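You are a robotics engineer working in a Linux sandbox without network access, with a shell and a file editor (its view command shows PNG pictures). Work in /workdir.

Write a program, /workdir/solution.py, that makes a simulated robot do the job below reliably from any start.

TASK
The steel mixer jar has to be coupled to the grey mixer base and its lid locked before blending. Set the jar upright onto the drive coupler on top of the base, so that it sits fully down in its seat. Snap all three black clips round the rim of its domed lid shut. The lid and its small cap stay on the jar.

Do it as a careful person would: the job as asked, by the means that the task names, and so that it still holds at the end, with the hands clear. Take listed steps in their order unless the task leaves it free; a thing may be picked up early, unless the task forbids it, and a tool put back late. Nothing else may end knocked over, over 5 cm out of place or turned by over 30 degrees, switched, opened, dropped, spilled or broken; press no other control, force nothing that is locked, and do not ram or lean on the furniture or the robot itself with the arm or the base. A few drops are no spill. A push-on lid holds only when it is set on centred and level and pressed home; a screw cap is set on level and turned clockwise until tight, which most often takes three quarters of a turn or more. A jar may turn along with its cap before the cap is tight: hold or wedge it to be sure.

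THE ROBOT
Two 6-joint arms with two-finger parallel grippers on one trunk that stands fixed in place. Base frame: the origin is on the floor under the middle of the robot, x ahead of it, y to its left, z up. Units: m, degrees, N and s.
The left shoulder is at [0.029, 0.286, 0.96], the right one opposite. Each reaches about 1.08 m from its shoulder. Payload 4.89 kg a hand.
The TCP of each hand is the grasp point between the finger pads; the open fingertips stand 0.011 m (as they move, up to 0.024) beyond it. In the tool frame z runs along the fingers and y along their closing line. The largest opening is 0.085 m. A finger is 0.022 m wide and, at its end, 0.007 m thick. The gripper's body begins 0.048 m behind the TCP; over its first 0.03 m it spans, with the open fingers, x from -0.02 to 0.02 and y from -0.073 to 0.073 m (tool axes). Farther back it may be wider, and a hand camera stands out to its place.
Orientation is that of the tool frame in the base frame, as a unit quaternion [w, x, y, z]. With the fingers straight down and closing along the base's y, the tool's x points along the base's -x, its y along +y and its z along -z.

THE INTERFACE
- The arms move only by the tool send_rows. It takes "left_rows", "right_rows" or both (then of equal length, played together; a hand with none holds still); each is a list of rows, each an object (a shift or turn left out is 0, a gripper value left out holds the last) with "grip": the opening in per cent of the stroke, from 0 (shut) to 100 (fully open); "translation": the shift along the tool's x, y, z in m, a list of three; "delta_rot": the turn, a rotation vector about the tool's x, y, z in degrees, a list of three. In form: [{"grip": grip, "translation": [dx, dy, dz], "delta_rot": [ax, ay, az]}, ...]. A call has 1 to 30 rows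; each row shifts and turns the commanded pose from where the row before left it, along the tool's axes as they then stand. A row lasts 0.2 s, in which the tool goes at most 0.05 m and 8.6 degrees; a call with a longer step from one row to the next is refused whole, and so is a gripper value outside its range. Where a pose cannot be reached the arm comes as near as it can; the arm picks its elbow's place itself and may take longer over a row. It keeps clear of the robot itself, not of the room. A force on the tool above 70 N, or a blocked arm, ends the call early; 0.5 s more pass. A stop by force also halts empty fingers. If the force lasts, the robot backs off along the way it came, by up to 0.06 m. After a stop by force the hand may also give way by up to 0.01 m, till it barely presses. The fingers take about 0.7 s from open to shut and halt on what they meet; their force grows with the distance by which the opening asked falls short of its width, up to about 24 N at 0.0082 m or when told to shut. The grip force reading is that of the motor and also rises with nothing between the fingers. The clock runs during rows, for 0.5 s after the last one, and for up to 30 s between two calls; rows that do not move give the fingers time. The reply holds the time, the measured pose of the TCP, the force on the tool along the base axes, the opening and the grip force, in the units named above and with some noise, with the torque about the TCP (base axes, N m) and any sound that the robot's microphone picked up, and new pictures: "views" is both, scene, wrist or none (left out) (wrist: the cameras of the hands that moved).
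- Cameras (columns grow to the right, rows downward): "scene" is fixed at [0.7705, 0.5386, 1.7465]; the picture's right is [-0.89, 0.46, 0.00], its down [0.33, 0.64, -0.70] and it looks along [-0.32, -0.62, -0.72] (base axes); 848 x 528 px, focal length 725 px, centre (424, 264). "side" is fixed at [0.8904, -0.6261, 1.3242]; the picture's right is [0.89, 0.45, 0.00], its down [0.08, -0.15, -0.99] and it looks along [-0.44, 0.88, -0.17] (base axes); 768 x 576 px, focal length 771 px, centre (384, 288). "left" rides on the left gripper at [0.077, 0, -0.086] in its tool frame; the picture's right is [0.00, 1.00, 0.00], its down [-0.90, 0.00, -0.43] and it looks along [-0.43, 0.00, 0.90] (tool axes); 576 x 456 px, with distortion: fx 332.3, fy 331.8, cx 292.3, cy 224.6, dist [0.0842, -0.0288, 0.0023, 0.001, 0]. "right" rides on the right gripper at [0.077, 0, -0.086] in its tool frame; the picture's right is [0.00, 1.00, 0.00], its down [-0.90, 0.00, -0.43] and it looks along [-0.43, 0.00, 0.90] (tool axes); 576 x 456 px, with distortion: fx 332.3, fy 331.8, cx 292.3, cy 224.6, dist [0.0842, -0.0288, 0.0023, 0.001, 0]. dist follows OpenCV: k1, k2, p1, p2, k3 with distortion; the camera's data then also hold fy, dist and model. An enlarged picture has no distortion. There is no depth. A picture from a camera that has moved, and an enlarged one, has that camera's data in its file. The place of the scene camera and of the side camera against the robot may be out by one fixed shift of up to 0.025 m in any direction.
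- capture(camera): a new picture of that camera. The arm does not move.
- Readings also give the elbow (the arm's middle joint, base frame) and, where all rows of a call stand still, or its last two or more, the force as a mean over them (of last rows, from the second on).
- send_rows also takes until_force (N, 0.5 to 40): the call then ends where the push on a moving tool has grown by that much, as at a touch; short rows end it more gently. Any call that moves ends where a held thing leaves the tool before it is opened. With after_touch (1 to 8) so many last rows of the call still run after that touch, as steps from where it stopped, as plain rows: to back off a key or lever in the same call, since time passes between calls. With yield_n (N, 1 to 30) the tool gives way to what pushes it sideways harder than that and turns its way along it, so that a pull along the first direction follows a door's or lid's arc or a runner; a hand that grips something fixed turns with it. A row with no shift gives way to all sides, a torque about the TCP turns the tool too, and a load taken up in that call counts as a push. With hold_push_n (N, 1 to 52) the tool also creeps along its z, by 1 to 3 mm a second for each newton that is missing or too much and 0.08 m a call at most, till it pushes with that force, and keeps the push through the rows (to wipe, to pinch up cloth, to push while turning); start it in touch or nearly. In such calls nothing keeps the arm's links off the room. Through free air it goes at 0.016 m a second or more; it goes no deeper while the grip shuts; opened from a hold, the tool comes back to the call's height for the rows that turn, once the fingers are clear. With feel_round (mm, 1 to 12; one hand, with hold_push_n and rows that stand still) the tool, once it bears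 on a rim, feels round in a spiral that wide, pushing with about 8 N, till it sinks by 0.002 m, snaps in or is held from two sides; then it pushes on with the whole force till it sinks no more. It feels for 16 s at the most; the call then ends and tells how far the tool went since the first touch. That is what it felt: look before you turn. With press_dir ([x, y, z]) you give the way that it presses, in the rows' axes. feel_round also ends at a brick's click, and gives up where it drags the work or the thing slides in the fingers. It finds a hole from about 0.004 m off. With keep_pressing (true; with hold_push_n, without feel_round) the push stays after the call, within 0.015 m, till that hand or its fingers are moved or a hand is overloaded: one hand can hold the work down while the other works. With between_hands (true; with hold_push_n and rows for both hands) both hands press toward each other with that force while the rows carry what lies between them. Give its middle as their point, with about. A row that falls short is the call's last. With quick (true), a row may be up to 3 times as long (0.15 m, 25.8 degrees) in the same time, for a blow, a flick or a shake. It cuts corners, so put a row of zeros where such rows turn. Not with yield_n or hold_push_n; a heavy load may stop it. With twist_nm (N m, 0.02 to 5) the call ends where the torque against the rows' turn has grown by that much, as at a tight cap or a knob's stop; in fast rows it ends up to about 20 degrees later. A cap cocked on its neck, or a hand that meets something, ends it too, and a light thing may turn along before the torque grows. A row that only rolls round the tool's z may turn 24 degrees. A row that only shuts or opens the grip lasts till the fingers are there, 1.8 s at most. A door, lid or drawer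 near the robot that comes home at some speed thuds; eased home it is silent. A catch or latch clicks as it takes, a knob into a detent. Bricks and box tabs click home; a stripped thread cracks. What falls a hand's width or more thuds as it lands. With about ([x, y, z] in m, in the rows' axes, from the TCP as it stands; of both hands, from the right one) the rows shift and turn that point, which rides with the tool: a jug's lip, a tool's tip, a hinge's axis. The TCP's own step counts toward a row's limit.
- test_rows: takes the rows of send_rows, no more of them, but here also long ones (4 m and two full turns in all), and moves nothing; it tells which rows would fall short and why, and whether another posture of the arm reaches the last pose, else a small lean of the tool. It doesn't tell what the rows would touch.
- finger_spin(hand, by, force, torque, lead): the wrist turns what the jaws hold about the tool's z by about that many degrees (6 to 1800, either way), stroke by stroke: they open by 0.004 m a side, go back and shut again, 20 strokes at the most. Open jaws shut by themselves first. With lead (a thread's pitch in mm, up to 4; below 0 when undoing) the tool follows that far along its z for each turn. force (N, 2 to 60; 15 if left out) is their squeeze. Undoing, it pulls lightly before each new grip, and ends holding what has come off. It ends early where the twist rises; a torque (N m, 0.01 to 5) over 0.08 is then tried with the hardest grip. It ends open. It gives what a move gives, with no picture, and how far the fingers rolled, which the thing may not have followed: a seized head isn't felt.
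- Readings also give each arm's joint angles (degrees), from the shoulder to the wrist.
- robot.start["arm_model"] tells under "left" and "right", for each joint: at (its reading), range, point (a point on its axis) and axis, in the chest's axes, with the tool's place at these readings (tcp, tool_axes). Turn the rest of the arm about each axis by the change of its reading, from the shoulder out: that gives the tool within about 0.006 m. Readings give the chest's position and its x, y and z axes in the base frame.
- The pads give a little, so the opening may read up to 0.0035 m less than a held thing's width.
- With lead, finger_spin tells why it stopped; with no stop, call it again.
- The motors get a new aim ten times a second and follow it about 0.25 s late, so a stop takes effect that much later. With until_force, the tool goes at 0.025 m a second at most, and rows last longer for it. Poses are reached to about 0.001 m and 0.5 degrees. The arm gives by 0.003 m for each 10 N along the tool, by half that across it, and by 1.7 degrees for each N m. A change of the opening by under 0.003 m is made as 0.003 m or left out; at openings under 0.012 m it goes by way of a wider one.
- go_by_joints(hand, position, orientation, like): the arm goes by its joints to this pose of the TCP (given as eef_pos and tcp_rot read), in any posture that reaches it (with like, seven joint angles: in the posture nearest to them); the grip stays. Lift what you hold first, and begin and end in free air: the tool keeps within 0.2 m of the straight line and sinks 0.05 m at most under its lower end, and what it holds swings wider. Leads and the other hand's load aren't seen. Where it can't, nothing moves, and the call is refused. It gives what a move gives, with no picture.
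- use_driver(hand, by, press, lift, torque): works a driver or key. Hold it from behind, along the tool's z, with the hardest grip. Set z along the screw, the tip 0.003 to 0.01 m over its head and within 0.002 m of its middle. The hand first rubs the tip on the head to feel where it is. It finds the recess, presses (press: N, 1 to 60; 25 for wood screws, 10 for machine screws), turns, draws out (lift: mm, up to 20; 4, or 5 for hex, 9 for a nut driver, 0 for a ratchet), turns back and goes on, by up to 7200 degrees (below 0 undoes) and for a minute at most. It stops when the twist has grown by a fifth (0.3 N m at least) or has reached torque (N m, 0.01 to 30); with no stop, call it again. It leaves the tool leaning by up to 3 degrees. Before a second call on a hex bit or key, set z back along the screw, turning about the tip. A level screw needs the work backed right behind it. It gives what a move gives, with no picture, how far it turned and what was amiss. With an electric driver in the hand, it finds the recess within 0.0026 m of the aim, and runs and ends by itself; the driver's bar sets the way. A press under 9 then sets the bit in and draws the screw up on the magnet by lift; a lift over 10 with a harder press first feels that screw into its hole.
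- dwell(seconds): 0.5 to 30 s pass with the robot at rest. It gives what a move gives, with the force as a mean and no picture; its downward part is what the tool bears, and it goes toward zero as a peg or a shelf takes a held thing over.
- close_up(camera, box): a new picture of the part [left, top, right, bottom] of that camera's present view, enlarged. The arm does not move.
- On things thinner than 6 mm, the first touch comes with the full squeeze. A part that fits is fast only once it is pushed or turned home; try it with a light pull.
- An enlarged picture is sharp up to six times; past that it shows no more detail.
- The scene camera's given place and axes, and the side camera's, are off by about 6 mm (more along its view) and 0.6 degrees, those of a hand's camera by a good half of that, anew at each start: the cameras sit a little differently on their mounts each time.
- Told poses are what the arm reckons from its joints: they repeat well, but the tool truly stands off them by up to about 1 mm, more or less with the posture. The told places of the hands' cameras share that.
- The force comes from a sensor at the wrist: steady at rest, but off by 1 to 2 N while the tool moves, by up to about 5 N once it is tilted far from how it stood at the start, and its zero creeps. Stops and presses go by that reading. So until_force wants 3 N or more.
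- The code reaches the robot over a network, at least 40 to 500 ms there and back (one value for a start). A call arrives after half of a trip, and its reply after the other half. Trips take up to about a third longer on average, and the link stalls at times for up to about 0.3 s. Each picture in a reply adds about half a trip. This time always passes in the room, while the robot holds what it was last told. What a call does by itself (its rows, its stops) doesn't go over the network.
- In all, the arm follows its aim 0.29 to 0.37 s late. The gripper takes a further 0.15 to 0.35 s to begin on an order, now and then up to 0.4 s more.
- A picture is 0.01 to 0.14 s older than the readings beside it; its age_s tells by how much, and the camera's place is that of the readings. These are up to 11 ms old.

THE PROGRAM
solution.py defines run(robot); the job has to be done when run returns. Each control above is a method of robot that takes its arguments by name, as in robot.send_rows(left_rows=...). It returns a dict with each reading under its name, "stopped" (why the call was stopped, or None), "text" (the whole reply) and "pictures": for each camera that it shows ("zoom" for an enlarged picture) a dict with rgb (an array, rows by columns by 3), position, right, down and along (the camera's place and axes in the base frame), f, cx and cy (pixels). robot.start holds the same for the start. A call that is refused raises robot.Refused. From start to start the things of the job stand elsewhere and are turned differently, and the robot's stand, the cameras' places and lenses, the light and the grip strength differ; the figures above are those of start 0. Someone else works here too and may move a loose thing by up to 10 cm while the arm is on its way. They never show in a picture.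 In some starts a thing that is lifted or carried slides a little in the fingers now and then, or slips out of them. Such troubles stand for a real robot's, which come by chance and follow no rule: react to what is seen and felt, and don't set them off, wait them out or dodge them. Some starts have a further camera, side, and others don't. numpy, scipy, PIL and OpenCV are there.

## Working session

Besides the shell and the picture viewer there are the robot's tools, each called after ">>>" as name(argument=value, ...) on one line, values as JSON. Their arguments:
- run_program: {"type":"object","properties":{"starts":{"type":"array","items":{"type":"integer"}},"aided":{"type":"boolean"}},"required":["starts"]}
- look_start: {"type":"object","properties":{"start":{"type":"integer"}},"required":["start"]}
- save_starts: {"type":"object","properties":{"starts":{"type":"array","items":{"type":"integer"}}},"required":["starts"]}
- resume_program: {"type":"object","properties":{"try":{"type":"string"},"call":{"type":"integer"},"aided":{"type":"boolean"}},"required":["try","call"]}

Start 0 reads:
time_s: 0.0
left_eef_pos: [0.3172, 0.2234, 1.3318]
left_tcp_rot: [0.0, 0.0, 1.0, 0.0]
left_wrist_force: [0.0, 0.0, 0.0]
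left_wrist_torque: [0.0, 0.0, 0.0]
left_opening: 0.0851
left_grip_force: 0.1
left_joint angles: [12.9, -18.6, 0.0, 76.1, 57.5, 90.0, 13.0]
left_elbow: [-0.0741, 0.4441, 1.363]
right_eef_pos: [0.3733, -0.1062, 1.32]
right_tcp_rot: [0.0, 0.0, 1.0, 0.0]
right_wrist_force: [0.0, 0.0, 0.0]
right_wrist_torque: [0.0, 0.0, 0.0]
right_opening: 0.0851
right_grip_force: 0.0
right_joint angles: [27.5, -3.6, 0.0, 66.6, 63.1, 90.0, 27.5]
right_elbow: [0.0331, -0.426, 1.3842]
chest position: [-0.0002, 0.0001, 0.9599]
chest axes: [[1.0, -0.0002, 0.0], [0.0002, 1.0, 0.0], [0.0, 0.0, 1.0]]
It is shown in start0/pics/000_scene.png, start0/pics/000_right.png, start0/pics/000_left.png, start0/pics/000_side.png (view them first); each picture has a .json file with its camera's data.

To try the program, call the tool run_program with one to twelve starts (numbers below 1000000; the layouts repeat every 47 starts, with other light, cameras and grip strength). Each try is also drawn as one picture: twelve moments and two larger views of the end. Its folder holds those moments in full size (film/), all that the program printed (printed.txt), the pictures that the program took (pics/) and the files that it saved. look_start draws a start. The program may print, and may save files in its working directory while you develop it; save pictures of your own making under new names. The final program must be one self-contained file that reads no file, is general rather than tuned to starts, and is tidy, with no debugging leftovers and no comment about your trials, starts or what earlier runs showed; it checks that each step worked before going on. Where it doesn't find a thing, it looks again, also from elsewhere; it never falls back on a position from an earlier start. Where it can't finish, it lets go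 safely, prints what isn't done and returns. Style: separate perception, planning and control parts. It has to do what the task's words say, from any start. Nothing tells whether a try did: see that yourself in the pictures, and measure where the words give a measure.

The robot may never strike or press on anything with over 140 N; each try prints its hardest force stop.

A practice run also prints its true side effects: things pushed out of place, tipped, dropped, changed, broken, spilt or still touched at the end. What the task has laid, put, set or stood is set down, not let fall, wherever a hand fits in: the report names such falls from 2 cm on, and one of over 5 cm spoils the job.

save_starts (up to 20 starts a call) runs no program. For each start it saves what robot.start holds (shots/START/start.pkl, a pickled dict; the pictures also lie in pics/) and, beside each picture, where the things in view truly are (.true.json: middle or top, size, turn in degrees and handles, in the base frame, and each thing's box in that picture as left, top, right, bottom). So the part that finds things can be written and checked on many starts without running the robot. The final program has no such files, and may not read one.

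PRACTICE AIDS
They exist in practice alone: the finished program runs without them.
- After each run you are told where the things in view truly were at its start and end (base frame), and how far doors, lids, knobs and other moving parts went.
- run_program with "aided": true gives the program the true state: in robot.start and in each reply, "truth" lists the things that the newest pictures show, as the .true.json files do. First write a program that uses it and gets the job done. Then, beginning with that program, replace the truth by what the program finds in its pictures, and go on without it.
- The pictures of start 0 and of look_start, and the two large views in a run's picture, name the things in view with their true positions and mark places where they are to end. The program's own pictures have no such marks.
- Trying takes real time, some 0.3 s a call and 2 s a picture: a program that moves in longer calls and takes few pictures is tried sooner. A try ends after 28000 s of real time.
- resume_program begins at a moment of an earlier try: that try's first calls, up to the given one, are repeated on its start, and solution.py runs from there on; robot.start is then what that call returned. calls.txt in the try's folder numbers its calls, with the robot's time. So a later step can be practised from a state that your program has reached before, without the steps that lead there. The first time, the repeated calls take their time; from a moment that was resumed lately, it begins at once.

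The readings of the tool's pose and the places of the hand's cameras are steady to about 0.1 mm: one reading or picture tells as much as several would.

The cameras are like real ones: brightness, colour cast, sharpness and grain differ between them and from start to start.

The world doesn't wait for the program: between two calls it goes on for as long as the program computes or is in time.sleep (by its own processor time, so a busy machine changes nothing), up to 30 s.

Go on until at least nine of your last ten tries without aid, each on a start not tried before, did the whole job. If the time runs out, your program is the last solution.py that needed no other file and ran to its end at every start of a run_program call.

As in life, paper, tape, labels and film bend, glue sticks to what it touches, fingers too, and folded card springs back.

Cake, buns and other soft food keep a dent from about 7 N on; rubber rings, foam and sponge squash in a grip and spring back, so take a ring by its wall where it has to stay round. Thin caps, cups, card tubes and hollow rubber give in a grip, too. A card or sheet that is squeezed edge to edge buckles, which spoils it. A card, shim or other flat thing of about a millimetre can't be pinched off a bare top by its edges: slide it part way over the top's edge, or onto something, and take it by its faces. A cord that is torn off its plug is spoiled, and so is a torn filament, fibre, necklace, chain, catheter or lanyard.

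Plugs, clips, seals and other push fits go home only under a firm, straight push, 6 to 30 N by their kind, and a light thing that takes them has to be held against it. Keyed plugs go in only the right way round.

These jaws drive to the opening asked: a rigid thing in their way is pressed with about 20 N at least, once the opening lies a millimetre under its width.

```bash
cd /workdir; ls -laR . | head -50; cat start0/pics/*.json; nproc; python3 -c "import cv2,scipy,numpy;print(cv2.__version__,scipy.__version__,numpy.__version__)"; python3 --version
```

```text
.:
total 16
drwxr-xr-x  4 agent agent 4096 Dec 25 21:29 .
drwxr-xr-x 22 root  root  4096 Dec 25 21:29 ..
drwxr-xr-x  2 agent agent 4096 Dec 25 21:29 pics
drwxr-xr-x  3 agent agent 4096 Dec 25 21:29 start0

./pics:
total 8
drwxr-xr-x 2 agent agent 4096 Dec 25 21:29 .
drwxr-xr-x 4 agent agent 4096 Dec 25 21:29 ..

./start0:
total 12
drwxr-xr-x 3 agent agent 4096 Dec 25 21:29 .
drwxr-xr-x 4 agent agent 4096 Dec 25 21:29 ..
drwxr-xr-x 2 agent agent 4096 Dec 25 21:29 pics

./start0/pics:
total 1968
drwxr-xr-x 2 agent agent   4096 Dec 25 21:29 .
drwxr-xr-x 3 agent agent   4096 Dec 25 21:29 ..
-rw-r--r-- 1 agent agent    272 Jan  1  1970 000_left.json
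-rw-r--r-- 1 agent agent 347284 Jan  1  1970 000_left.png
-rw-r--r-- 1 agent agent    273 Jan  1  1970 000_right.json
-rw-r--r-- 1 agent agent 349744 Jan  1  1970 000_right.png
-rw-r--r-- 1 agent agent    198 Jan  1  1970 000_scene.json
-rw-r--r-- 1 agent agent 657570 Jan  1  1970 000_scene.png
-rw-r--r-- 1 agent agent    196 Jan  1  1970 000_side.json
-rw-r--r-- 1 agent agent 630616 Jan  1  1970 000_side.png
{"position": [0.2406, 0.2237, 1.4182], "right": [0.0003, 1.0, 0.0005], "down": [0.9022, -0.0005, 0.4315], "along": [0.4315, 0.0004, -0.9022], "f": 332.3, "cx": 292.3, "cy": 224.6, "fy": 331.8, "dist": [0.0842, -0.0288, 0.0023, 0.001, 0], "model": "radial", "age_s": 0.047}{"position": [0.2963, -0.1058, 1.4059], "right": [0.0008, 1.0, 0.0006], "down": [0.9021, -0.0011, 0.4316], "along": [0.4316, 0.0002, -0.9021], "f": 332.3, "cx": 292.3, "cy": 224.6, "fy": 331.8, "dist": [0.0842, -0.0288, 0.0023, 0.001, 0], "model": "radial", "age_s": 0.054}{"position": [0.7705, 0.5386, 1.7465], "right": [-0.8884, 0.4591, 0.0], "down": [0.3289, 0.6366, -0.6976], "along": [-0.3202, -0.6197, -0.7165], "f": 725.3, "cx": 424.0, "cy": 264.0, "age_s": 0.022}{"position": [0.8904, -0.6261, 1.3242], "right": [0.894, 0.448, 0.0], "down": [0.0771, -0.1539, -0.9851], "along": [-0.4413, 0.8807, -0.1722], "f": 771.4, "cx": 384.0, "cy": 288.0, "age_s": 0.026}2
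4.12.0 1.16.1 2.3.5
Python 3.13.15
```

View /workdir/start0/pics/000_scene.png

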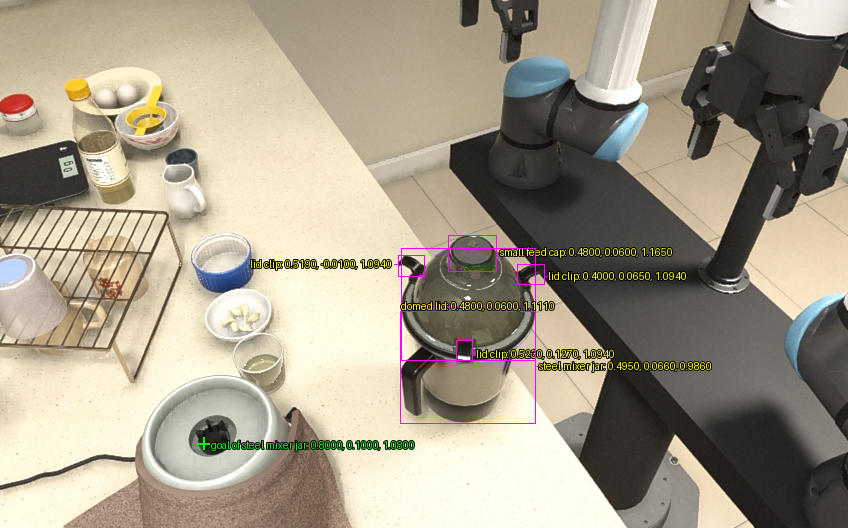

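View /workdir/start0/pics/000_side.png

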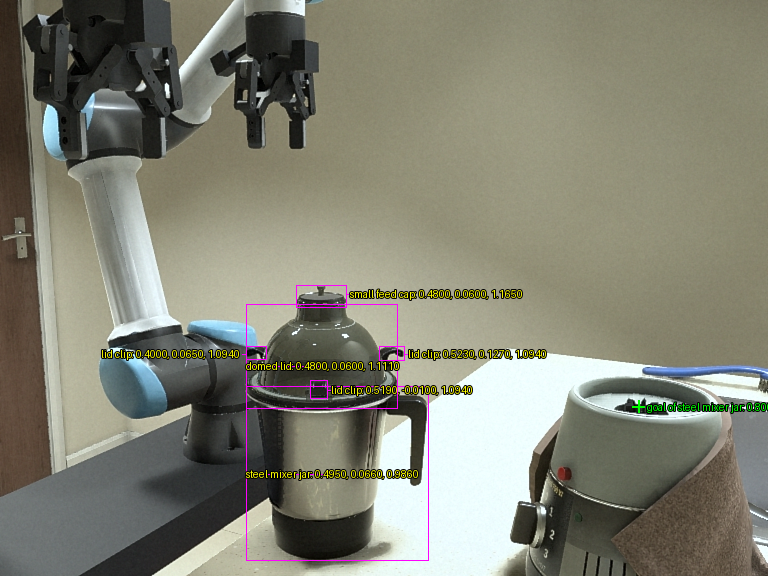

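View /workdir/start0/pics/000_left.png

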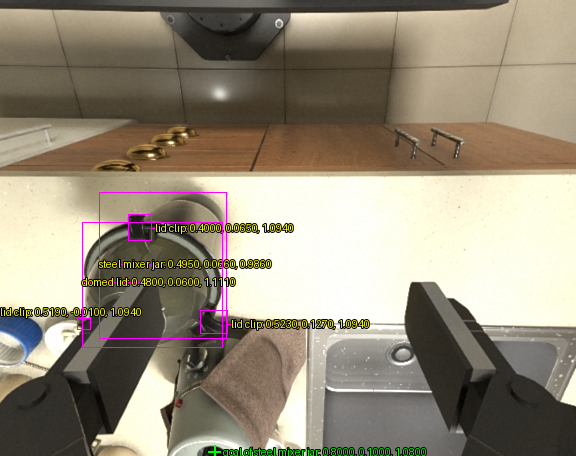

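View /workdir/start0/pics/000_right.png

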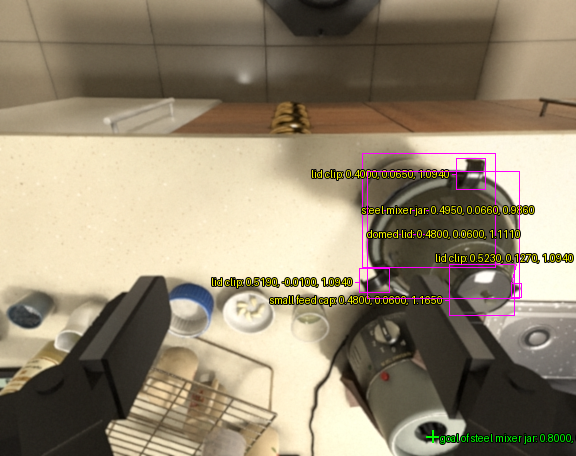

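>>> save_starts(starts=[0,1,2,3,4,5,6,7,8,9,10,11,12,13,14,15,16,17,18,19])

```text
shots/0: start.pkl, pics/000_scene.true.json, pics/000_right.true.json, pics/000_left.true.json, pics/000_side.true.json
shots/1: start.pkl, pics/000_scene.true.json, pics/000_right.true.json, pics/000_left.true.json, pics/000_side.true.json
shots/2: start.pkl, pics/000_scene.true.json, pics/000_right.true.json, pics/000_left.true.json, pics/000_side.true.json
shots/3: start.pkl, pics/000_scene.true.json, pics/000_right.true.json, pics/000_left.true.json, pics/000_side.true.json
shots/4: start.pkl, pics/000_scene.true.json, pics/000_right.true.json, pics/000_left.true.json, pics/000_side.true.json
shots/5: start.pkl, pics/000_scene.true.json, pics/000_right.true.json, pics/000_left.true.json, pics/000_side.true.json
shots/6: start.pkl, pics/000_scene.true.json, pics/000_right.true.json, pics/000_left.true.json, pics/000_side.true.json
shots/7: start.pkl, pics/000_scene.true.json, pics/000_right.true.json, pics/000_left.true.json, pics/000_side.true.json
shots/8: start.pkl, pics/000_scene.true.json, pics/000_right.true.json, pics/000_left.true.json, pics/000_side.true.json
shots/9: start.pkl, pics/000_scene.true.json, pics/000_right.true.json, pics/000_left.true.json, pics/000_side.true.json
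shots/10: start.pkl, pics/000_scene.true.json, pics/000_right.true.json, pics/000_left.true.json, pics/000_side.true.json
shots/11: start.pkl, pics/000_scene.true.json, pics/000_right.true.json, pics/000_left.true.json, pics/000_side.true.json
shots/12: start.pkl, pics/000_scene.true.json, pics/000_right.true.json, pics/000_left.true.json, pics/000_side.true.json
shots/13: start.pkl, pics/000_scene.true.json, pics/000_right.true.json, pics/000_left.true.json, pics/000_side.true.json
shots/14: start.pkl, pics/000_scene.true.json, pics/000_right.true.json, pics/000_left.true.json, pics/000_side.true.json
shots/15: start.pkl, pics/000_scene.true.json, pics/000_right.true.json, pics/000_left.true.json, pics/000_side.true.json
shots/16: start.pkl, pics/000_scene.true.json, pics/000_right.true.json, pics/000_left.true.json, pics/000_side.true.json
shots/17: start.pkl, pics/000_scene.true.json, pics/000_right.true.json, pics/000_left.true.json, pics/000_side.true.json
shots/18: start.pkl, pics/000_scene.true.json, pics/000_right.true.json, pics/000_left.true.json, pics/000_side.true.json
shots/19: start.pkl, pics/000_scene.true.json, pics/000_right.true.json, pics/000_left.true.json, pics/000_side.true.json
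```

```bash
cd /workdir; ls shots/0 shots/0/pics; cat shots/0/pics/000_scene.true.json; echo; python3 -c "
import pickle
d=pickle.load(open('shots/0/start.pkl','rb'))
for k,v in d.items():
    if k=='pictures':
        for c,p in v.items(): print(c,{a:(b if a!='rgb' else b.shape) for a,b in p.items()})
    else: print(k,':',v)
"
```

```text
shots/0:
pics
start.pkl

shots/0/pics:
000_left.json
000_left.png
000_left.true.json
000_right.json
000_right.png
000_right.true.json
000_scene.json
000_scene.png
000_scene.true.json
000_side.json
000_side.png
000_side.true.json
{"time_s": 0.0, "things": [{"name": "steel mixer jar", "centre": [0.495, 0.066, 0.986], "size": [0.192, 0.16, 0.171], "yaw": 23.0, "tilt": 0, "foot_top_z": [0.9, 1.071], "handles": [[0.574, 0.099, 1.003]], "box": [400, 311, 535, 423]}, {"name": "mixer jar seat", "top": [0.8, 0.1, 1.08], "size": [0.113, 0.113], "yaw": -90.0}, {"name": "lid clip", "centre": [0.4, 0.065, 1.094], "handles": [[0.385, 0.065, 1.1]], "moves": "turns", "axis": [0.06, 1.0, 0.0], "pivot": [0.407, 0.064, 1.086], "now": 95.0, "shut_open": [0.0, 95.0], "box": [517, 264, 544, 284]}, {"name": "lid clip", "centre": [0.519, -0.01, 1.094], "handles": [[0.526, -0.023, 1.1]], "moves": "turns", "axis": [-0.87, -0.49, 0.0], "pivot": [0.516, -0.004, 1.086], "now": 95.0, "shut_open": [0.0, 95.0], "box": [398, 255, 424, 276]}, {"name": "lid clip", "centre": [0.523, 0.127, 1.094], "handles": [[0.532, 0.14, 1.1]], "moves": "turns", "axis": [0.84, -0.54, 0.0], "pivot": [0.52, 0.122, 1.086], "now": 95.0, "shut_open": [0.0, 95.0], "box": [456, 340, 472, 363]}, {"name": "small feed cap", "centre": [0.48, 0.06, 1.165], "size": [0.052, 0.052, 0.027], "yaw": 23.0, "tilt": 0, "foot_top_z": [1.152, 1.179], "box": [448, 235, 496, 271]}, {"name": "domed lid", "centre":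 [0.48, 0.06, 1.111], "size": [0.16, 0.16, 0.098], "yaw": 23.0, "tilt": 0, "foot_top_z": [1.062, 1.16], "box": [401, 248, 535, 360]}]}
stopped : None
text : time_s: 0.0
left_eef_pos: [0.3172, 0.2234, 1.3318]
left_tcp_rot: [0.0, 0.0, 1.0, 0.0]
left_wrist_force: [0.0, 0.0, 0.0]
left_wrist_torque: [0.0, 0.0, 0.0]
left_opening: 0.0851
left_grip_force: 0.1
left_joint angles: [12.9, -18.6, 0.0, 76.1, 57.5, 90.0, 13.0]
left_elbow: [-0.0741, 0.4441, 1.363]
right_eef_pos: [0.3733, -0.1062, 1.32]
right_tcp_rot: [0.0, 0.0, 1.0, 0.0]
right_wrist_force: [0.0, 0.0, 0.0]
right_wrist_torque: [0.0, 0.0, 0.0]
right_opening: 0.0851
right_grip_force: 0.0
right_joint angles: [27.5, -3.6, 0.0, 66.6, 63.1, 90.0, 27.5]
right_elbow: [0.0331, -0.426, 1.3842]
chest position: [-0.0002, 0.0001, 0.9599]
chest axes: [[1.0, -0.0002, 0.0], [0.0002, 1.0, 0.0], [0.0, 0.0, 1.0]]
time_s : 0.0
left_eef_pos : [0.3172, 0.2234, 1.3318]
left_tcp_rot : [0.0, 0.0, 1.0, 0.0]
left_wrist_force : [0.0, 0.0, 0.0]
left_wrist_torque : [0.0, 0.0, 0.0]
left_opening : 0.0851
left_grip_force : 0.1
left_joint angles : [12.9, -18.6, 0.0, 76.1, 57.5, 90.0, 13.0]
left_elbow : [-0.0741, 0.4441, 1.363]
right_eef_pos : [0.3733, -0.1062, 1.32]
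right_tcp_rot : [0.0, 0.0, 1.0, 0.0]
right_wrist_force : [0.0, 0.0, 0.0]
right_wrist_torque : [0.0, 0.0, 0.0]
right_opening : 0.0851
right_grip_force : 0.0
right_joint angles : [27.5, -3.6, 0.0, 66.6, 63.1, 90.0, 27.5]
right_elbow : [0.0331, -0.426, 1.3842]
chest position : [-0.0002, 0.0001, 0.9599]
chest axes : [[1.0, -0.0002, 0.0], [0.0002, 1.0, 0.0], [0.0, 0.0, 1.0]]
scene {'position': array([0.7705, 0.5386, 1.7465]), 'right': array([-0.8884,  0.4591,  0.    ]), 'down': array([ 0.3289,  0.6366, -0.6976]), 'along': array([-0.3202, -0.6197, -0.7165]), 'f': 725.3, 'cx': 424.0, 'cy': 264.0, 'age_s': 0.022, 'rgb': (528, 848, 3)}
right {'position': array([ 0.2963, -0.1058,  1.4059]), 'right': array([8.e-04, 1.e+00, 6.e-04]), 'down': array([ 0.9021, -0.0011,  0.4316]), 'along': array([ 4.316e-01,  2.000e-04, -9.021e-01]), 'f': 332.3, 'cx': 292.3, 'cy': 224.6, 'fy': 331.8, 'dist': array([ 0.0842, -0.0288,  0.0023,  0.001 ,  0.    ]), 'model': 'radial', 'age_s': 0.054, 'rgb': (456, 576, 3)}
left {'position': array([0.2406, 0.2237, 1.4182]), 'right': array([3.e-04, 1.e+00, 5.e-04]), 'down': array([ 9.022e-01, -5.000e-04,  4.315e-01]), 'along': array([ 4.315e-01,  4.000e-04, -9.022e-01]), 'f': 332.3, 'cx': 292.3, 'cy': 224.6, 'fy': 331.8, 'dist': array([ 0.0842, -0.0288,  0.0023,  0.001 ,  0.    ]), 'model': 'radial', 'age_s': 0.047, 'rgb': (456, 576, 3)}
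side {'position': array([ 0.8904, -0.6261,  1.3242]), 'right': array([0.894, 0.448, 0.   ]), 'down': array([ 0.0771, -0.1539, -0.9851]), 'along': array([-0.4413,  0.8807, -0.1722]), 'f': 771.4, 'cx': 384.0, 'cy': 288.0, 'age_s': 0.026, 'rgb': (576, 768, 3)}
arm_model : {'left': {'at': [12.94, -18.64, 0.0, 76.08, 57.48, 90.01, 12.96], 'range': [[-170.0, 170.0], [-95.0, 112.0], [0.0, 0.0], [2.0, 164.0], [-66.0, 273.0], [-170.0, 170.0], [-175.0, 175.0]], 'point': [[0.06, 0.42, 0.0], [0.0291, 0.2855, 0.0], [0.0291, 0.2855, 0.0], [-0.074, 0.4436, 0.4027], [0.248, 0.3696, 0.6137], [0.2196, 0.2458, 0.6137], [0.3171, 0.2235, 0.5138]], 'axis': [[0.0, 0.0, -1.0], [0.2239, 0.9746, 0.0], [0.0, 0.0, 0.0], [0.2239, 0.9746, 0.0], [-0.2239, -0.9746, 0.0], [0.9746, -0.2239, 0.0007], [-0.0008, 0.0, 1.0]], 'slides': [False, False, False, False, False, False, False], 'tcp': [0.3172, 0.2235, 0.3717], 'tool_axes': [[-1.0, -0.0003, -0.0008], [-0.0003, 1.0, 0.0], [0.0008, 0.0, -1.0]]}, 'right': {'at': [27.45, -3.58, 0.0, 66.61, 63.07, 90.01, 27.47], 'range': [[-170.0, 170.0], [-95.0, 112.0], [0.0, 0.0], [2.0, 164.0], [-66.0, 273.0], [-170.0, 170.0], [-175.0, 175.0]], 'point': [[0.06, -0.42, 0.0], [-0.0036, -0.2975, 0.0], [-0.0036, -0.2975, 0.0], [0.0332, -0.426, 0.4242], [0.3432, -0.265, 0.602], [0.2847, -0.1523, 0.602], [0.3735, -0.1061, 0.502]], 'axis': [[0.0, 0.0, 1.0], [-0.461, 0.8874, 0.0], [0.0, 0.0, 0.0], [-0.461, 0.8874, 0.0], [0.461, -0.8874, 0.0], [-0.8874, -0.461, -0.0007], [0.0007, 0.0002, -1.0]], 'slides': [False, False, False, False, False, False, False], 'tcp': [0.3736, -0.1061, 0.36], 'tool_axes': [[-1.0, 0.0002, -0.0007], [0.0002, 1.0, 0.0002], [0.0007, 0.0002, -1.0]]}}
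```

>>> save_starts(starts=[20,21,22,23,24,25,26,27,28,29])

```text
shots/20: start.pkl, pics/000_scene.true.json, pics/000_right.true.json, pics/000_left.true.json, pics/000_side.true.json
shots/21: start.pkl, pics/000_scene.true.json, pics/000_right.true.json, pics/000_left.true.json, pics/000_side.true.json
shots/22: start.pkl, pics/000_scene.true.json, pics/000_right.true.json, pics/000_left.true.json, pics/000_side.true.json
shots/23: start.pkl, pics/000_scene.true.json, pics/000_right.true.json, pics/000_left.true.json, pics/000_side.true.json
shots/24: start.pkl, pics/000_scene.true.json, pics/000_right.true.json, pics/000_left.true.json, pics/000_side.true.json
shots/25: start.pkl, pics/000_scene.true.json, pics/000_right.true.json, pics/000_left.true.json, pics/000_side.true.json
shots/26: start.pkl, pics/000_scene.true.json, pics/000_right.true.json, pics/000_left.true.json, pics/000_side.true.json
shots/27: start.pkl, pics/000_scene.true.json, pics/000_right.true.json, pics/000_left.true.json, pics/000_side.true.json
shots/28: start.pkl, pics/000_scene.true.json, pics/000_right.true.json, pics/000_left.true.json, pics/000_side.true.json
shots/29: start.pkl, pics/000_scene.true.json, pics/000_right.true.json, pics/000_left.true.json, pics/000_side.true.json
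```

```bash
cd /workdir; mkdir -p dev; cat > dev/summ.py <<'E'
import pickle,json,glob,numpy as np
for s in range(47):
    try: d=pickle.load(open(f'shots/{s}/start.pkl','rb'))
    except: continue
    T={}
    clips=[]
    for f in sorted(glob.glob(f'shots/{s}/pics/*.true.json')):
        for t in json.load(open(f))['things']:
            if t['name']=='lid clip':
                if t['pivot'] not in [c['pivot'] for c in clips]: clips.append(t)
            else: T[t['name']]=t
    j=T['steel mixer jar'];l=T['domed lid'];se=T.get('mixer jar seat');c=T.get('small feed cap')
    h=np.array(j['handles'][0])-l['centre']
    print(s,'lid',l['centre'],l['size'],'jar',j['size'],j['foot_top_z'],'yaw',j['yaw'],'h r %.3f z %.3f'%(np.hypot(*h[:2]),j['handles'][0][2]-j['foot_top_z'][0]),'seat',se and (se['top'],se['size'],se['yaw']),
      'clips',[(round(np.degrees(np.arctan2(k['pivot'][1]-l['centre'][1],k['pivot'][0]-l['centre'][0]))-j['yaw'])%360,k['now']) for k in clips], [n for n in T if n not in('steel mixer jar','domed lid','mixer jar seat','small feed cap')])
    p=d['pictures']['scene']
    print('     ',list(d['pictures']),p['position'],p['along'],p['f'],p['rgb'].shape,d['left_eef_pos'],d['right_eef_pos'],d['chest position'])
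E
python3 dev/summ.py
python3 - <<'E'
import pickle,cv2,numpy as np
for g in range(3):
  for cam in ['scene']:
    ims=[]
    for s in range(g*12,g*12+12):
        try: d=pickle.load(open(f'/workdir/shots/{s}/start.pkl','rb'))
        except: ims.append(np.zeros((352,565,3),np.uint8)); continue
        im=cv2.resize(d['pictures'][cam]['rgb'][...,::-1],(565,352),interpolation=cv2.INTER_AREA).copy()
        cv2.putText(im,str(s),(5,25),0,1,(0,0,255),2)
        ims.append(im)
    cv2.imwrite(f'/workdir/dev/m_{cam}{g}.png',np.vstack([np.hstack(ims[i*3:i*3+3]) for i in range(4)]))
E
```

```text
0 lid [0.48, 0.06, 1.111] [0.16, 0.16, 0.098] jar [0.192, 0.16, 0.171] [0.9, 1.071] yaw 23.0 h r 0.102 z 0.103 seat ([0.8, 0.1, 1.08], [0.113, 0.113], -90.0) clips [(154, 95.0), (276, 95.0), (34, 95.0)] []
      ['scene', 'right', 'left', 'side'] [0.7705 0.5386 1.7465] [-0.3202 -0.6197 -0.7165] 725.3 (528, 848, 3) [0.3172, 0.2234, 1.3318] [0.3733, -0.1062, 1.32] [-0.0002, 0.0001, 0.9599]
1 lid [0.407, -0.091, 1.111] [0.16, 0.16, 0.098] jar [0.192, 0.16, 0.171] [0.9, 1.071] yaw -159.0 h r 0.102 z 0.103 seat ([0.7, 0.15, 1.08], [0.113, 0.113], -90.0) clips [(154, 95.0), (277, 95.0), (34, 95.0)] ['overload reset button', 'drive coupler', 'speed dial']
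      ['scene', 'right', 'left', 'side'] [ 0.8175 -0.3195  1.7633] [-0.5105  0.4219 -0.7493] 703.0 (528, 848, 3) [0.3672, 0.1257, 1.3101] [0.3163, -0.2256, 1.358] [0.0, 0.0001, 0.96]
2 lid [0.401, 0.115, 1.111] [0.16, 0.16, 0.098] jar [0.192, 0.16, 0.171] [0.9, 1.071] yaw 75.0 h r 0.102 z 0.103 seat ([0.7, 0.1, 1.08], [0.113, 0.113], -90.0) clips [(153, 95.0), (276, 95.0), (34, 95.0)] ['overload reset button', 'speed dial', 'drive coupler', 'small glass', 'peeled garlic clove', 'mixer grinder']
      ['scene', 'right', 'left', 'side'] [ 1.0437 -0.5243  1.876 ] [-0.5038  0.5651 -0.6533] 725.3 (528, 848, 3) [0.4768, 0.4157, 1.2695] [0.3858, -0.0383, 1.2703] [0.0, 0.0002, 0.96]
3 lid [0.362, 0.142, 1.111] [0.16, 0.16, 0.098] jar [0.192, 0.16, 0.171] [0.9, 1.071] yaw 11.0 h r 0.102 z 0.103 seat ([0.7, 0.15, 1.08], [0.113, 0.113], -90.0) clips [(154, 95.0), (276, 95.0), (35, 95.0)] []
      ['scene', 'right', 'left', 'side'] [-0.0738  0.3029  1.7615] [ 0.5578 -0.3507 -0.7522] 725.3 (528, 848, 3) [0.3271, 0.3438, 1.3223] [0.3833, -0.2818, 1.3214] [-0.0001, -0.0, 0.9602]
4 lid [0.496, -0.073, 1.111] [0.16, 0.16, 0.098] jar [0.192, 0.16, 0.171] [0.9, 1.071] yaw 108.0 h r 0.102 z 0.103 seat ([0.75, 0.15, 1.08], [0.113, 0.113], -90.0) clips [(154, 95.0), (277, 95.0), (35, 95.0)] ['overload reset button', 'speed dial', 'ramekin', 'peeled garlic clove', 'drive coupler', 'dip dish']
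      ['scene', 'right', 'left', 'side'] [1.0935 0.1322 1.5989] [-0.7543 -0.1657 -0.6353] 566.2 (528, 848, 3) [0.3673, 0.1247, 1.2701] [0.4241, -0.2122, 1.2691] [0.0001, -0.0, 0.9599]
5 lid [0.471, -0.24, 1.111] [0.16, 0.16, 0.098] jar [0.192, 0.16, 0.171] [0.9, 1.071] yaw -76.0 h r 0.102 z 0.103 seat ([0.8, 0.15, 1.08], [0.113, 0.113], -90.0) clips [(154, 95.0), (277, 95.0), (34, 95.0)] ['overload reset button']
      ['scene', 'right', 'left', 'side'] [ 1.1601 -0.4205  2.0674] [-0.5614  0.3143 -0.7656] 725.3 (528, 848, 3) [0.3872, 0.0122, 1.2699] [0.4274, -0.3634, 1.2946] [0.0, 0.0002, 0.9599]
6 lid [0.512, -0.162, 1.111] [0.16, 0.16, 0.098] jar [0.192, 0.16, 0.171] [0.9, 1.071] yaw 138.0 h r 0.102 z 0.103 seat ([0.8, 0.2, 1.08], [0.113, 0.113], -90.0) clips [(154, 95.0), (277, 95.0), (35, 95.0)] ['oil bottle cap', 'lemon juice jug', 'ramekin']
      ['scene', 'right', 'left', 'side'] [0.9753 0.1504 1.798 ] [-0.4963 -0.2259 -0.8383] 489.2 (528, 848, 3) [0.3762, 0.0952, 1.3167] [0.4685, -0.3079, 1.2689] [-0.0001, 0.0002, 0.9599]
7 lid [0.488, -0.137, 1.111] [0.16, 0.16, 0.098] jar [0.192, 0.16, 0.171] [0.9, 1.071] yaw 108.0 h r 0.102 z 0.103 seat ([0.8, 0.2, 1.08], [0.113, 0.113], -90.0) clips [(154, 95.0), (277, 95.0), (35, 95.0)] []
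      ['scene', 'right', 'left', 'side'] [ 0.974  -0.1133  1.8216] [-0.5473  0.103  -0.8306] 560.4 (528, 848, 3) [0.3754, 0.0988, 1.3351] [0.3751, -0.2904, 1.3645] [-0.0001, -0.0, 0.9598]
8 lid [0.434, -0.071, 1.111] [0.16, 0.16, 0.098] jar [0.192, 0.16, 0.171] [0.9, 1.071] yaw 47.0 h r 0.102 z 0.103 seat ([0.75, 0.15, 1.08], [0.113, 0.113], -90.0) clips [(155, 95.0), (277, 95.0), (35, 95.0)] ['overload reset button', 'speed dial', 'drive coupler']
      ['scene', 'right', 'left', 'side'] [ 0.8744 -0.4508  1.6779] [-0.4549  0.5881 -0.6687] 725.3 (528, 848, 3) [0.3804, 0.0762, 1.2701] [0.3536, -0.1595, 1.3437] [0.0, -0.0, 0.96]
9 lid [0.465, 0.041, 1.111] [0.16, 0.16, 0.098] jar [0.192, 0.16, 0.171] [0.9, 1.071] yaw -93.0 h r 0.102 z 0.103 seat ([0.75, 0.15, 1.08], [0.113, 0.113], -90.0) clips [(155, 95.0), (277, 95.0), (35, 95.0)] []
      ['scene', 'right', 'left', 'side'] [ 0.7389 -0.443   1.7211] [-0.3526  0.6537 -0.6696] 725.3 (528, 848, 3) [0.3371, 0.1907, 1.3449] [0.3678, -0.1231, 1.2937] [0.0001, 0.0001, 0.9599]
10 lid [0.471, -0.23, 1.111] [0.16, 0.16, 0.098] jar [0.192, 0.16, 0.171] [0.9, 1.071] yaw 5.0 h r 0.102 z 0.103 seat ([0.8, 0.15, 1.08], [0.113, 0.113], -90.0) clips [(154, 95.0), (277, 95.0), (35, 95.0)] ['overload reset button', 'speed dial']
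      ['scene', 'right', 'left', 'side'] [1.1085 0.3127 1.5634] [-0.691  -0.4779 -0.5423] 533.2 (528, 848, 3) [0.3856, 0.0448, 1.2701] [0.309, -0.3594, 1.3682] [0.0001, -0.0001, 0.9601]
11 lid [0.439, -0.179, 1.111] [0.16, 0.16, 0.098] jar [0.192, 0.16, 0.171] [0.9, 1.071] yaw 114.0 h r 0.102 z 0.103 seat ([0.7, 0.15, 1.08], [0.113, 0.113], -90.0) clips [(154, 95.0), (277, 95.0), (35, 95.0)] ['overload reset button', 'speed dial', 'drive coupler', 'small glass', 'peeled garlic clove', 'mixer grinder']
      ['scene', 'right', 'left', 'side'] [1.0034 0.0206 1.6877] [-0.6798 -0.0834 -0.7287] 548.3 (528, 848, 3) [0.3873, 0.0256, 1.2695] [0.3596, -0.3089, 1.3087] [0.0001, -0.0001, 0.9601]
12 lid [0.48, 0.045, 1.111] [0.16, 0.16, 0.098] jar [0.192, 0.16, 0.171] [0.9, 1.071] yaw 95.0 h r 0.102 z 0.103 seat ([0.8, 0.2, 1.08], [0.113, 0.113], -90.0) clips [(154, 95.0), (277, 95.0), (35, 95.0)] []
      ['scene', 'right', 'left', 'side'] [1.029  0.1969 1.7704] [-0.5906 -0.1254 -0.7972] 531.8 (528, 848, 3) [0.3403, 0.1864, 1.3455] [0.3792, -0.0825, 1.3199] [-0.0002, 0.0, 0.9599]
13 lid [0.445, -0.217, 1.111] [0.16, 0.16, 0.098] jar [0.192, 0.16, 0.171] [0.9, 1.071] yaw 24.0 h r 0.103 z 0.103 seat ([0.75, 0.15, 1.08], [0.113, 0.113], -90.0) clips [(154, 95.0), (276, 95.0), (34, 95.0)] ['overload reset button', 'oil bottle cap', 'speed dial', 'drive coupler', 'lemon juice jug', 'small glass']
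      ['scene', 'right', 'left', 'side'] [ 0.7981 -0.7084  1.5548] [-0.3351  0.7646 -0.5505] 725.3 (528, 848, 3) [0.3878, -0.0026, 1.2702] [0.4247, -0.3659, 1.2988] [-0.0001, -0.0001, 0.9602]
14 lid [0.534, 0.103, 1.111] [0.16, 0.16, 0.098] jar [0.192, 0.16, 0.171] [0.9, 1.071] yaw 151.0 h r 0.102 z 0.103 seat ([0.8, 0.1, 1.08], [0.113, 0.113], -90.0) clips [(154, 95.0), (277, 95.0), (34, 95.0)] ['overload reset button']
      ['scene', 'right', 'left', 'side'] [0.8401 0.5315 1.7062] [-0.355  -0.6108 -0.7078] 725.3 (528, 848, 3) [0.4117, 0.2354, 1.2924] [0.3854, -0.0453, 1.2701] [-0.0001, -0.0, 0.96]
15 lid [0.401, -0.137, 1.111] [0.16, 0.16, 0.098] jar [0.192, 0.16, 0.171] [0.9, 1.071] yaw -116.0 h r 0.102 z 0.103 seat ([0.7, 0.15, 1.08], [0.113, 0.113], -90.0) clips [(154, 95.0), (276, 95.0), (35, 95.0)] ['overload reset button', 'speed dial', 'drive coupler', 'small glass', 'mixer grinder', 'ramekin', 'oil bottle cap']
      ['scene', 'right', 'left', 'side'] [0.9134 0.3104 1.6708] [-0.5435 -0.4537 -0.7062] 566.4 (528, 848, 3) [0.3839, 0.0564, 1.2701] [0.3863, -0.2747, 1.2981] [0.0001, -0.0001, 0.96]
16 lid [0.44, 0.133, 1.111] [0.16, 0.16, 0.098] jar [0.192, 0.16, 0.171] [0.9, 1.071] yaw 93.0 h r 0.102 z 0.103 seat ([0.75, 0.2, 1.08], [0.113, 0.113], -90.0) clips [(155, 95.0), (276, 95.0), (35, 95.0)] ['overload reset button', 'speed dial', 'small glass', 'peeled garlic clove']
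      ['scene', 'right', 'left', 'side'] [0.9362 0.2456 1.8095] [-0.5616 -0.0889 -0.8226] 508.0 (528, 848, 3) [0.3584, 0.3115, 1.3432] [0.3871, -0.0184, 1.2699] [-0.0, 0.0002, 0.9599]
17 lid [0.523, 0.122, 1.111] [0.16, 0.16, 0.098] jar [0.192, 0.16, 0.171] [0.9, 1.071] yaw 70.0 h r 0.102 z 0.103 seat ([0.8, 0.1, 1.08], [0.113, 0.113], -90.0) clips [(154, 95.0), (277, 95.0), (34, 95.0)] ['overload reset button']
      ['scene', 'right', 'left', 'side'] [1.008  0.0157 1.7872] [-0.5655  0.112  -0.8171] 519.2 (528, 848, 3) [0.4485, 0.3366, 1.2704] [0.3827, -0.0637, 1.2697] [-0.0001, 0.0001, 0.96]
18 lid [0.502, 0.193, 1.111] [0.16, 0.16, 0.098] jar [0.192, 0.16, 0.171] [0.9, 1.071] yaw 113.0 h r 0.102 z 0.103 seat ([0.75, 0.2, 1.08], [0.113, 0.113], -90.0) clips [(154, 95.0), (276, 95.0), (34, 95.0)] ['overload reset button']
      ['scene', 'right', 'left', 'side'] [1.038  0.2705 1.6759] [-0.6875 -0.077  -0.7221] 563.9 (528, 848, 3) [0.3674, 0.4233, 1.303] [0.3853, -0.0432, 1.2911] [-0.0, 0.0, 0.96]
19 lid [0.419, 0.013, 1.111] [0.16, 0.16, 0.098] jar [0.192, 0.16, 0.171] [0.9, 1.071] yaw -12.0 h r 0.102 z 0.103 seat ([0.7, 0.2, 1.08], [0.113, 0.113], -90.0) clips [(154, 95.0), (277, 95.0), (34, 95.0)] ['overload reset button', 'drive coupler', 'speed dial', 'mixer grinder', 'peeled garlic clove', 'ramekin']
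      ['scene', 'right', 'left', 'side'] [0.9931 0.1925 1.6778] [-0.6894 -0.1507 -0.7085] 525.7 (528, 848, 3) [0.4158, 0.2288, 1.27] [0.3666, -0.1266, 1.27] [0.0, -0.0001, 0.9601]
20 lid [0.488, -0.047, 1.111] [0.16, 0.16, 0.098] jar [0.192, 0.16, 0.171] [0.9, 1.071] yaw -82.0 h r 0.102 z 0.103 seat ([0.75, 0.1, 1.08], [0.113, 0.113], -90.0) clips [(154, 95.0), (277, 95.0), (35, 95.0)] ['overload reset button', 'speed dial', 'drive coupler']
      ['scene', 'right', 'left', 'side'] [ 0.6427 -0.4736  1.7635] [-0.2268  0.574  -0.7868] 725.3 (528, 848, 3) [0.3727, 0.1092, 1.2701] [0.3615, -0.1409, 1.3239] [-0.0, -0.0002, 0.9599]
21 lid [0.545, -0.245, 1.111] [0.16, 0.16, 0.098] jar [0.192, 0.16, 0.171] [0.9, 1.071] yaw -163.0 h r 0.102 z 0.103 seat ([0.8, 0.15, 1.08], [0.113, 0.113], -90.0) clips [(154, 95.0), (276, 95.0), (34, 95.0)] ['overload reset button', 'speed dial']
      ['scene', 'right', 'left', 'side'] [ 0.825  -0.4873  1.8337] [-0.3567  0.4241 -0.8324] 679.1 (528, 848, 3) [0.3855, 0.0438, 1.27] [0.3221, -0.3479, 1.3642] [-0.0001, 0.0, 0.96]
22 lid [0.492, 0.07, 1.111] [0.16, 0.16, 0.098] jar [0.192, 0.16, 0.171] [0.9, 1.071] yaw 8.0 h r 0.102 z 0.103 seat ([0.75, 0.15, 1.08], [0.113, 0.113], -90.0) clips [(155, 95.0), (277, 95.0), (35, 95.0)] []
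      ['scene', 'right', 'left', 'side'] [0.9158 0.4902 1.6252] [-0.5437 -0.5595 -0.6256] 684.2 (528, 848, 3) [0.3335, 0.1982, 1.3129] [0.3731, -0.1064, 1.3093] [-0.0001, 0.0001, 0.96]
23 lid [0.493, -0.03, 1.111] [0.16, 0.16, 0.098] jar [0.192, 0.16, 0.171] [0.9, 1.071] yaw 89.0 h r 0.102 z 0.103 seat ([0.75, 0.1, 1.08], [0.113, 0.113], -90.0) clips [(154, 95.0), (276, 95.0), (35, 95.0)] ['overload reset button', 'peeled garlic clove', 'ramekin', 'speed dial', 'drive coupler', 'dip dish']
      ['scene', 'right', 'left', 'side'] [1.0459 0.094  1.6713] [-0.6918 -0.1375 -0.7089] 539.4 (528, 848, 3) [0.3568, 0.1531, 1.2697] [0.4129, -0.2331, 1.2698] [0.0001, 0.0001, 0.9602]
24 lid [0.428, 0.032, 1.111] [0.16, 0.16, 0.098] jar [0.192, 0.16, 0.171] [0.9, 1.071] yaw 27.0 h r 0.102 z 0.103 seat ([0.7, 0.1, 1.08], [0.113, 0.113], -90.0) clips [(154, 95.0), (276, 95.0), (35, 95.0)] ['overload reset button']
      ['scene', 'right', 'left', 'side'] [0.7708 0.4495 1.7213] [-0.4209 -0.5468 -0.7238] 686.1 (528, 848, 3) [0.3233, 0.2141, 1.3108] [0.3557, -0.156, 1.3019] [-0.0001, -0.0001, 0.96]
25 lid [0.463, 0.005, 1.111] [0.16, 0.16, 0.098] jar [0.192, 0.16, 0.171] [0.9, 1.071] yaw -173.0 h r 0.102 z 0.103 seat ([0.75, 0.2, 1.08], [0.113, 0.113], -90.0) clips [(154, 95.0), (277, 95.0), (35, 95.0)] ['overload reset button', 'drive coupler', 'speed dial', 'ramekin', 'peeled garlic clove', 'lemon juice jug', 'mixer grinder']
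      ['scene', 'right', 'left', 'side'] [ 1.0184 -0.0197  1.7148] [-0.6626  0.0683 -0.7459] 545.8 (528, 848, 3) [0.4121, 0.2346, 1.2704] [0.4292, -0.2025, 1.2695] [-0.0001, -0.0001, 0.9601]
26 lid [0.408, -0.023, 1.111] [0.16, 0.16, 0.098] jar [0.192, 0.16, 0.171] [0.9, 1.071] yaw 128.0 h r 0.102 z 0.103 seat ([0.7, 0.2, 1.08], [0.113, 0.113], -90.0) clips [(154, 95.0), (277, 95.0), (35, 95.0)] ['overload reset button', 'speed dial', 'drive coupler', 'ramekin', 'lemon juice jug', 'oil bottle cap', 'peeled garlic clove']
      ['scene', 'right', 'left', 'side'] [1.0633 0.5089 1.959 ] [-0.5376 -0.4283 -0.7263] 725.3 (528, 848, 3) [0.3694, 0.1188, 1.2694] [0.4181, -0.2239, 1.2705] [-0.0, -0.0, 0.9601]
27 lid [0.547, 0.01, 1.111] [0.16, 0.16, 0.098] jar [0.192, 0.16, 0.171] [0.9, 1.071] yaw -102.0 h r 0.102 z 0.103 seat ([0.8, 0.15, 1.08], [0.113, 0.113], -90.0) clips [(154, 95.0), (277, 95.0), (35, 95.0)] ['overload reset button', 'drive coupler', 'speed dial']
      ['scene', 'right', 'left', 'side'] [0.9288 0.4088 1.7051] [-0.5234 -0.4606 -0.7169] 564.7 (528, 848, 3) [0.4181, 0.2238, 1.2697] [0.3502, -0.1676, 1.3318] [0.0, -0.0, 0.9601]
28 lid [0.512, -0.118, 1.111] [0.16, 0.16, 0.098] jar [0.192, 0.16, 0.171] [0.9, 1.071] yaw 73.0 h r 0.102 z 0.103 seat ([0.8, 0.1, 1.08], [0.113, 0.113], -90.0) clips [(154, 95.0), (277, 95.0), (34, 95.0)] []
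      ['scene', 'right', 'left', 'side'] [ 0.9423 -0.3671  1.749 ] [-0.5221  0.4339 -0.7342] 725.3 (528, 848, 3) [0.379, 0.0837, 1.3208] [0.3265, -0.2086, 1.3114] [0.0001, 0.0, 0.96]
29 lid [0.445, -0.064, 1.111] [0.16, 0.16, 0.098] jar [0.192, 0.16, 0.171] [0.9, 1.071] yaw 60.0 h r 0.102 z 0.103 seat ([0.75, 0.15, 1.08], [0.113, 0.113], -90.0) clips [(154, 95.0), (276, 95.0), (35, 95.0)] ['overload reset button', 'speed dial', 'drive coupler']
      ['scene', 'right', 'left', 'side'] [ 0.8871 -0.6571  2.0016] [-0.3688  0.563  -0.7396] 725.3 (528, 848, 3) [0.3595, 0.1473, 1.2697] [0.354, -0.1593, 1.3196] [-0.0001, -0.0002, 0.96]
```

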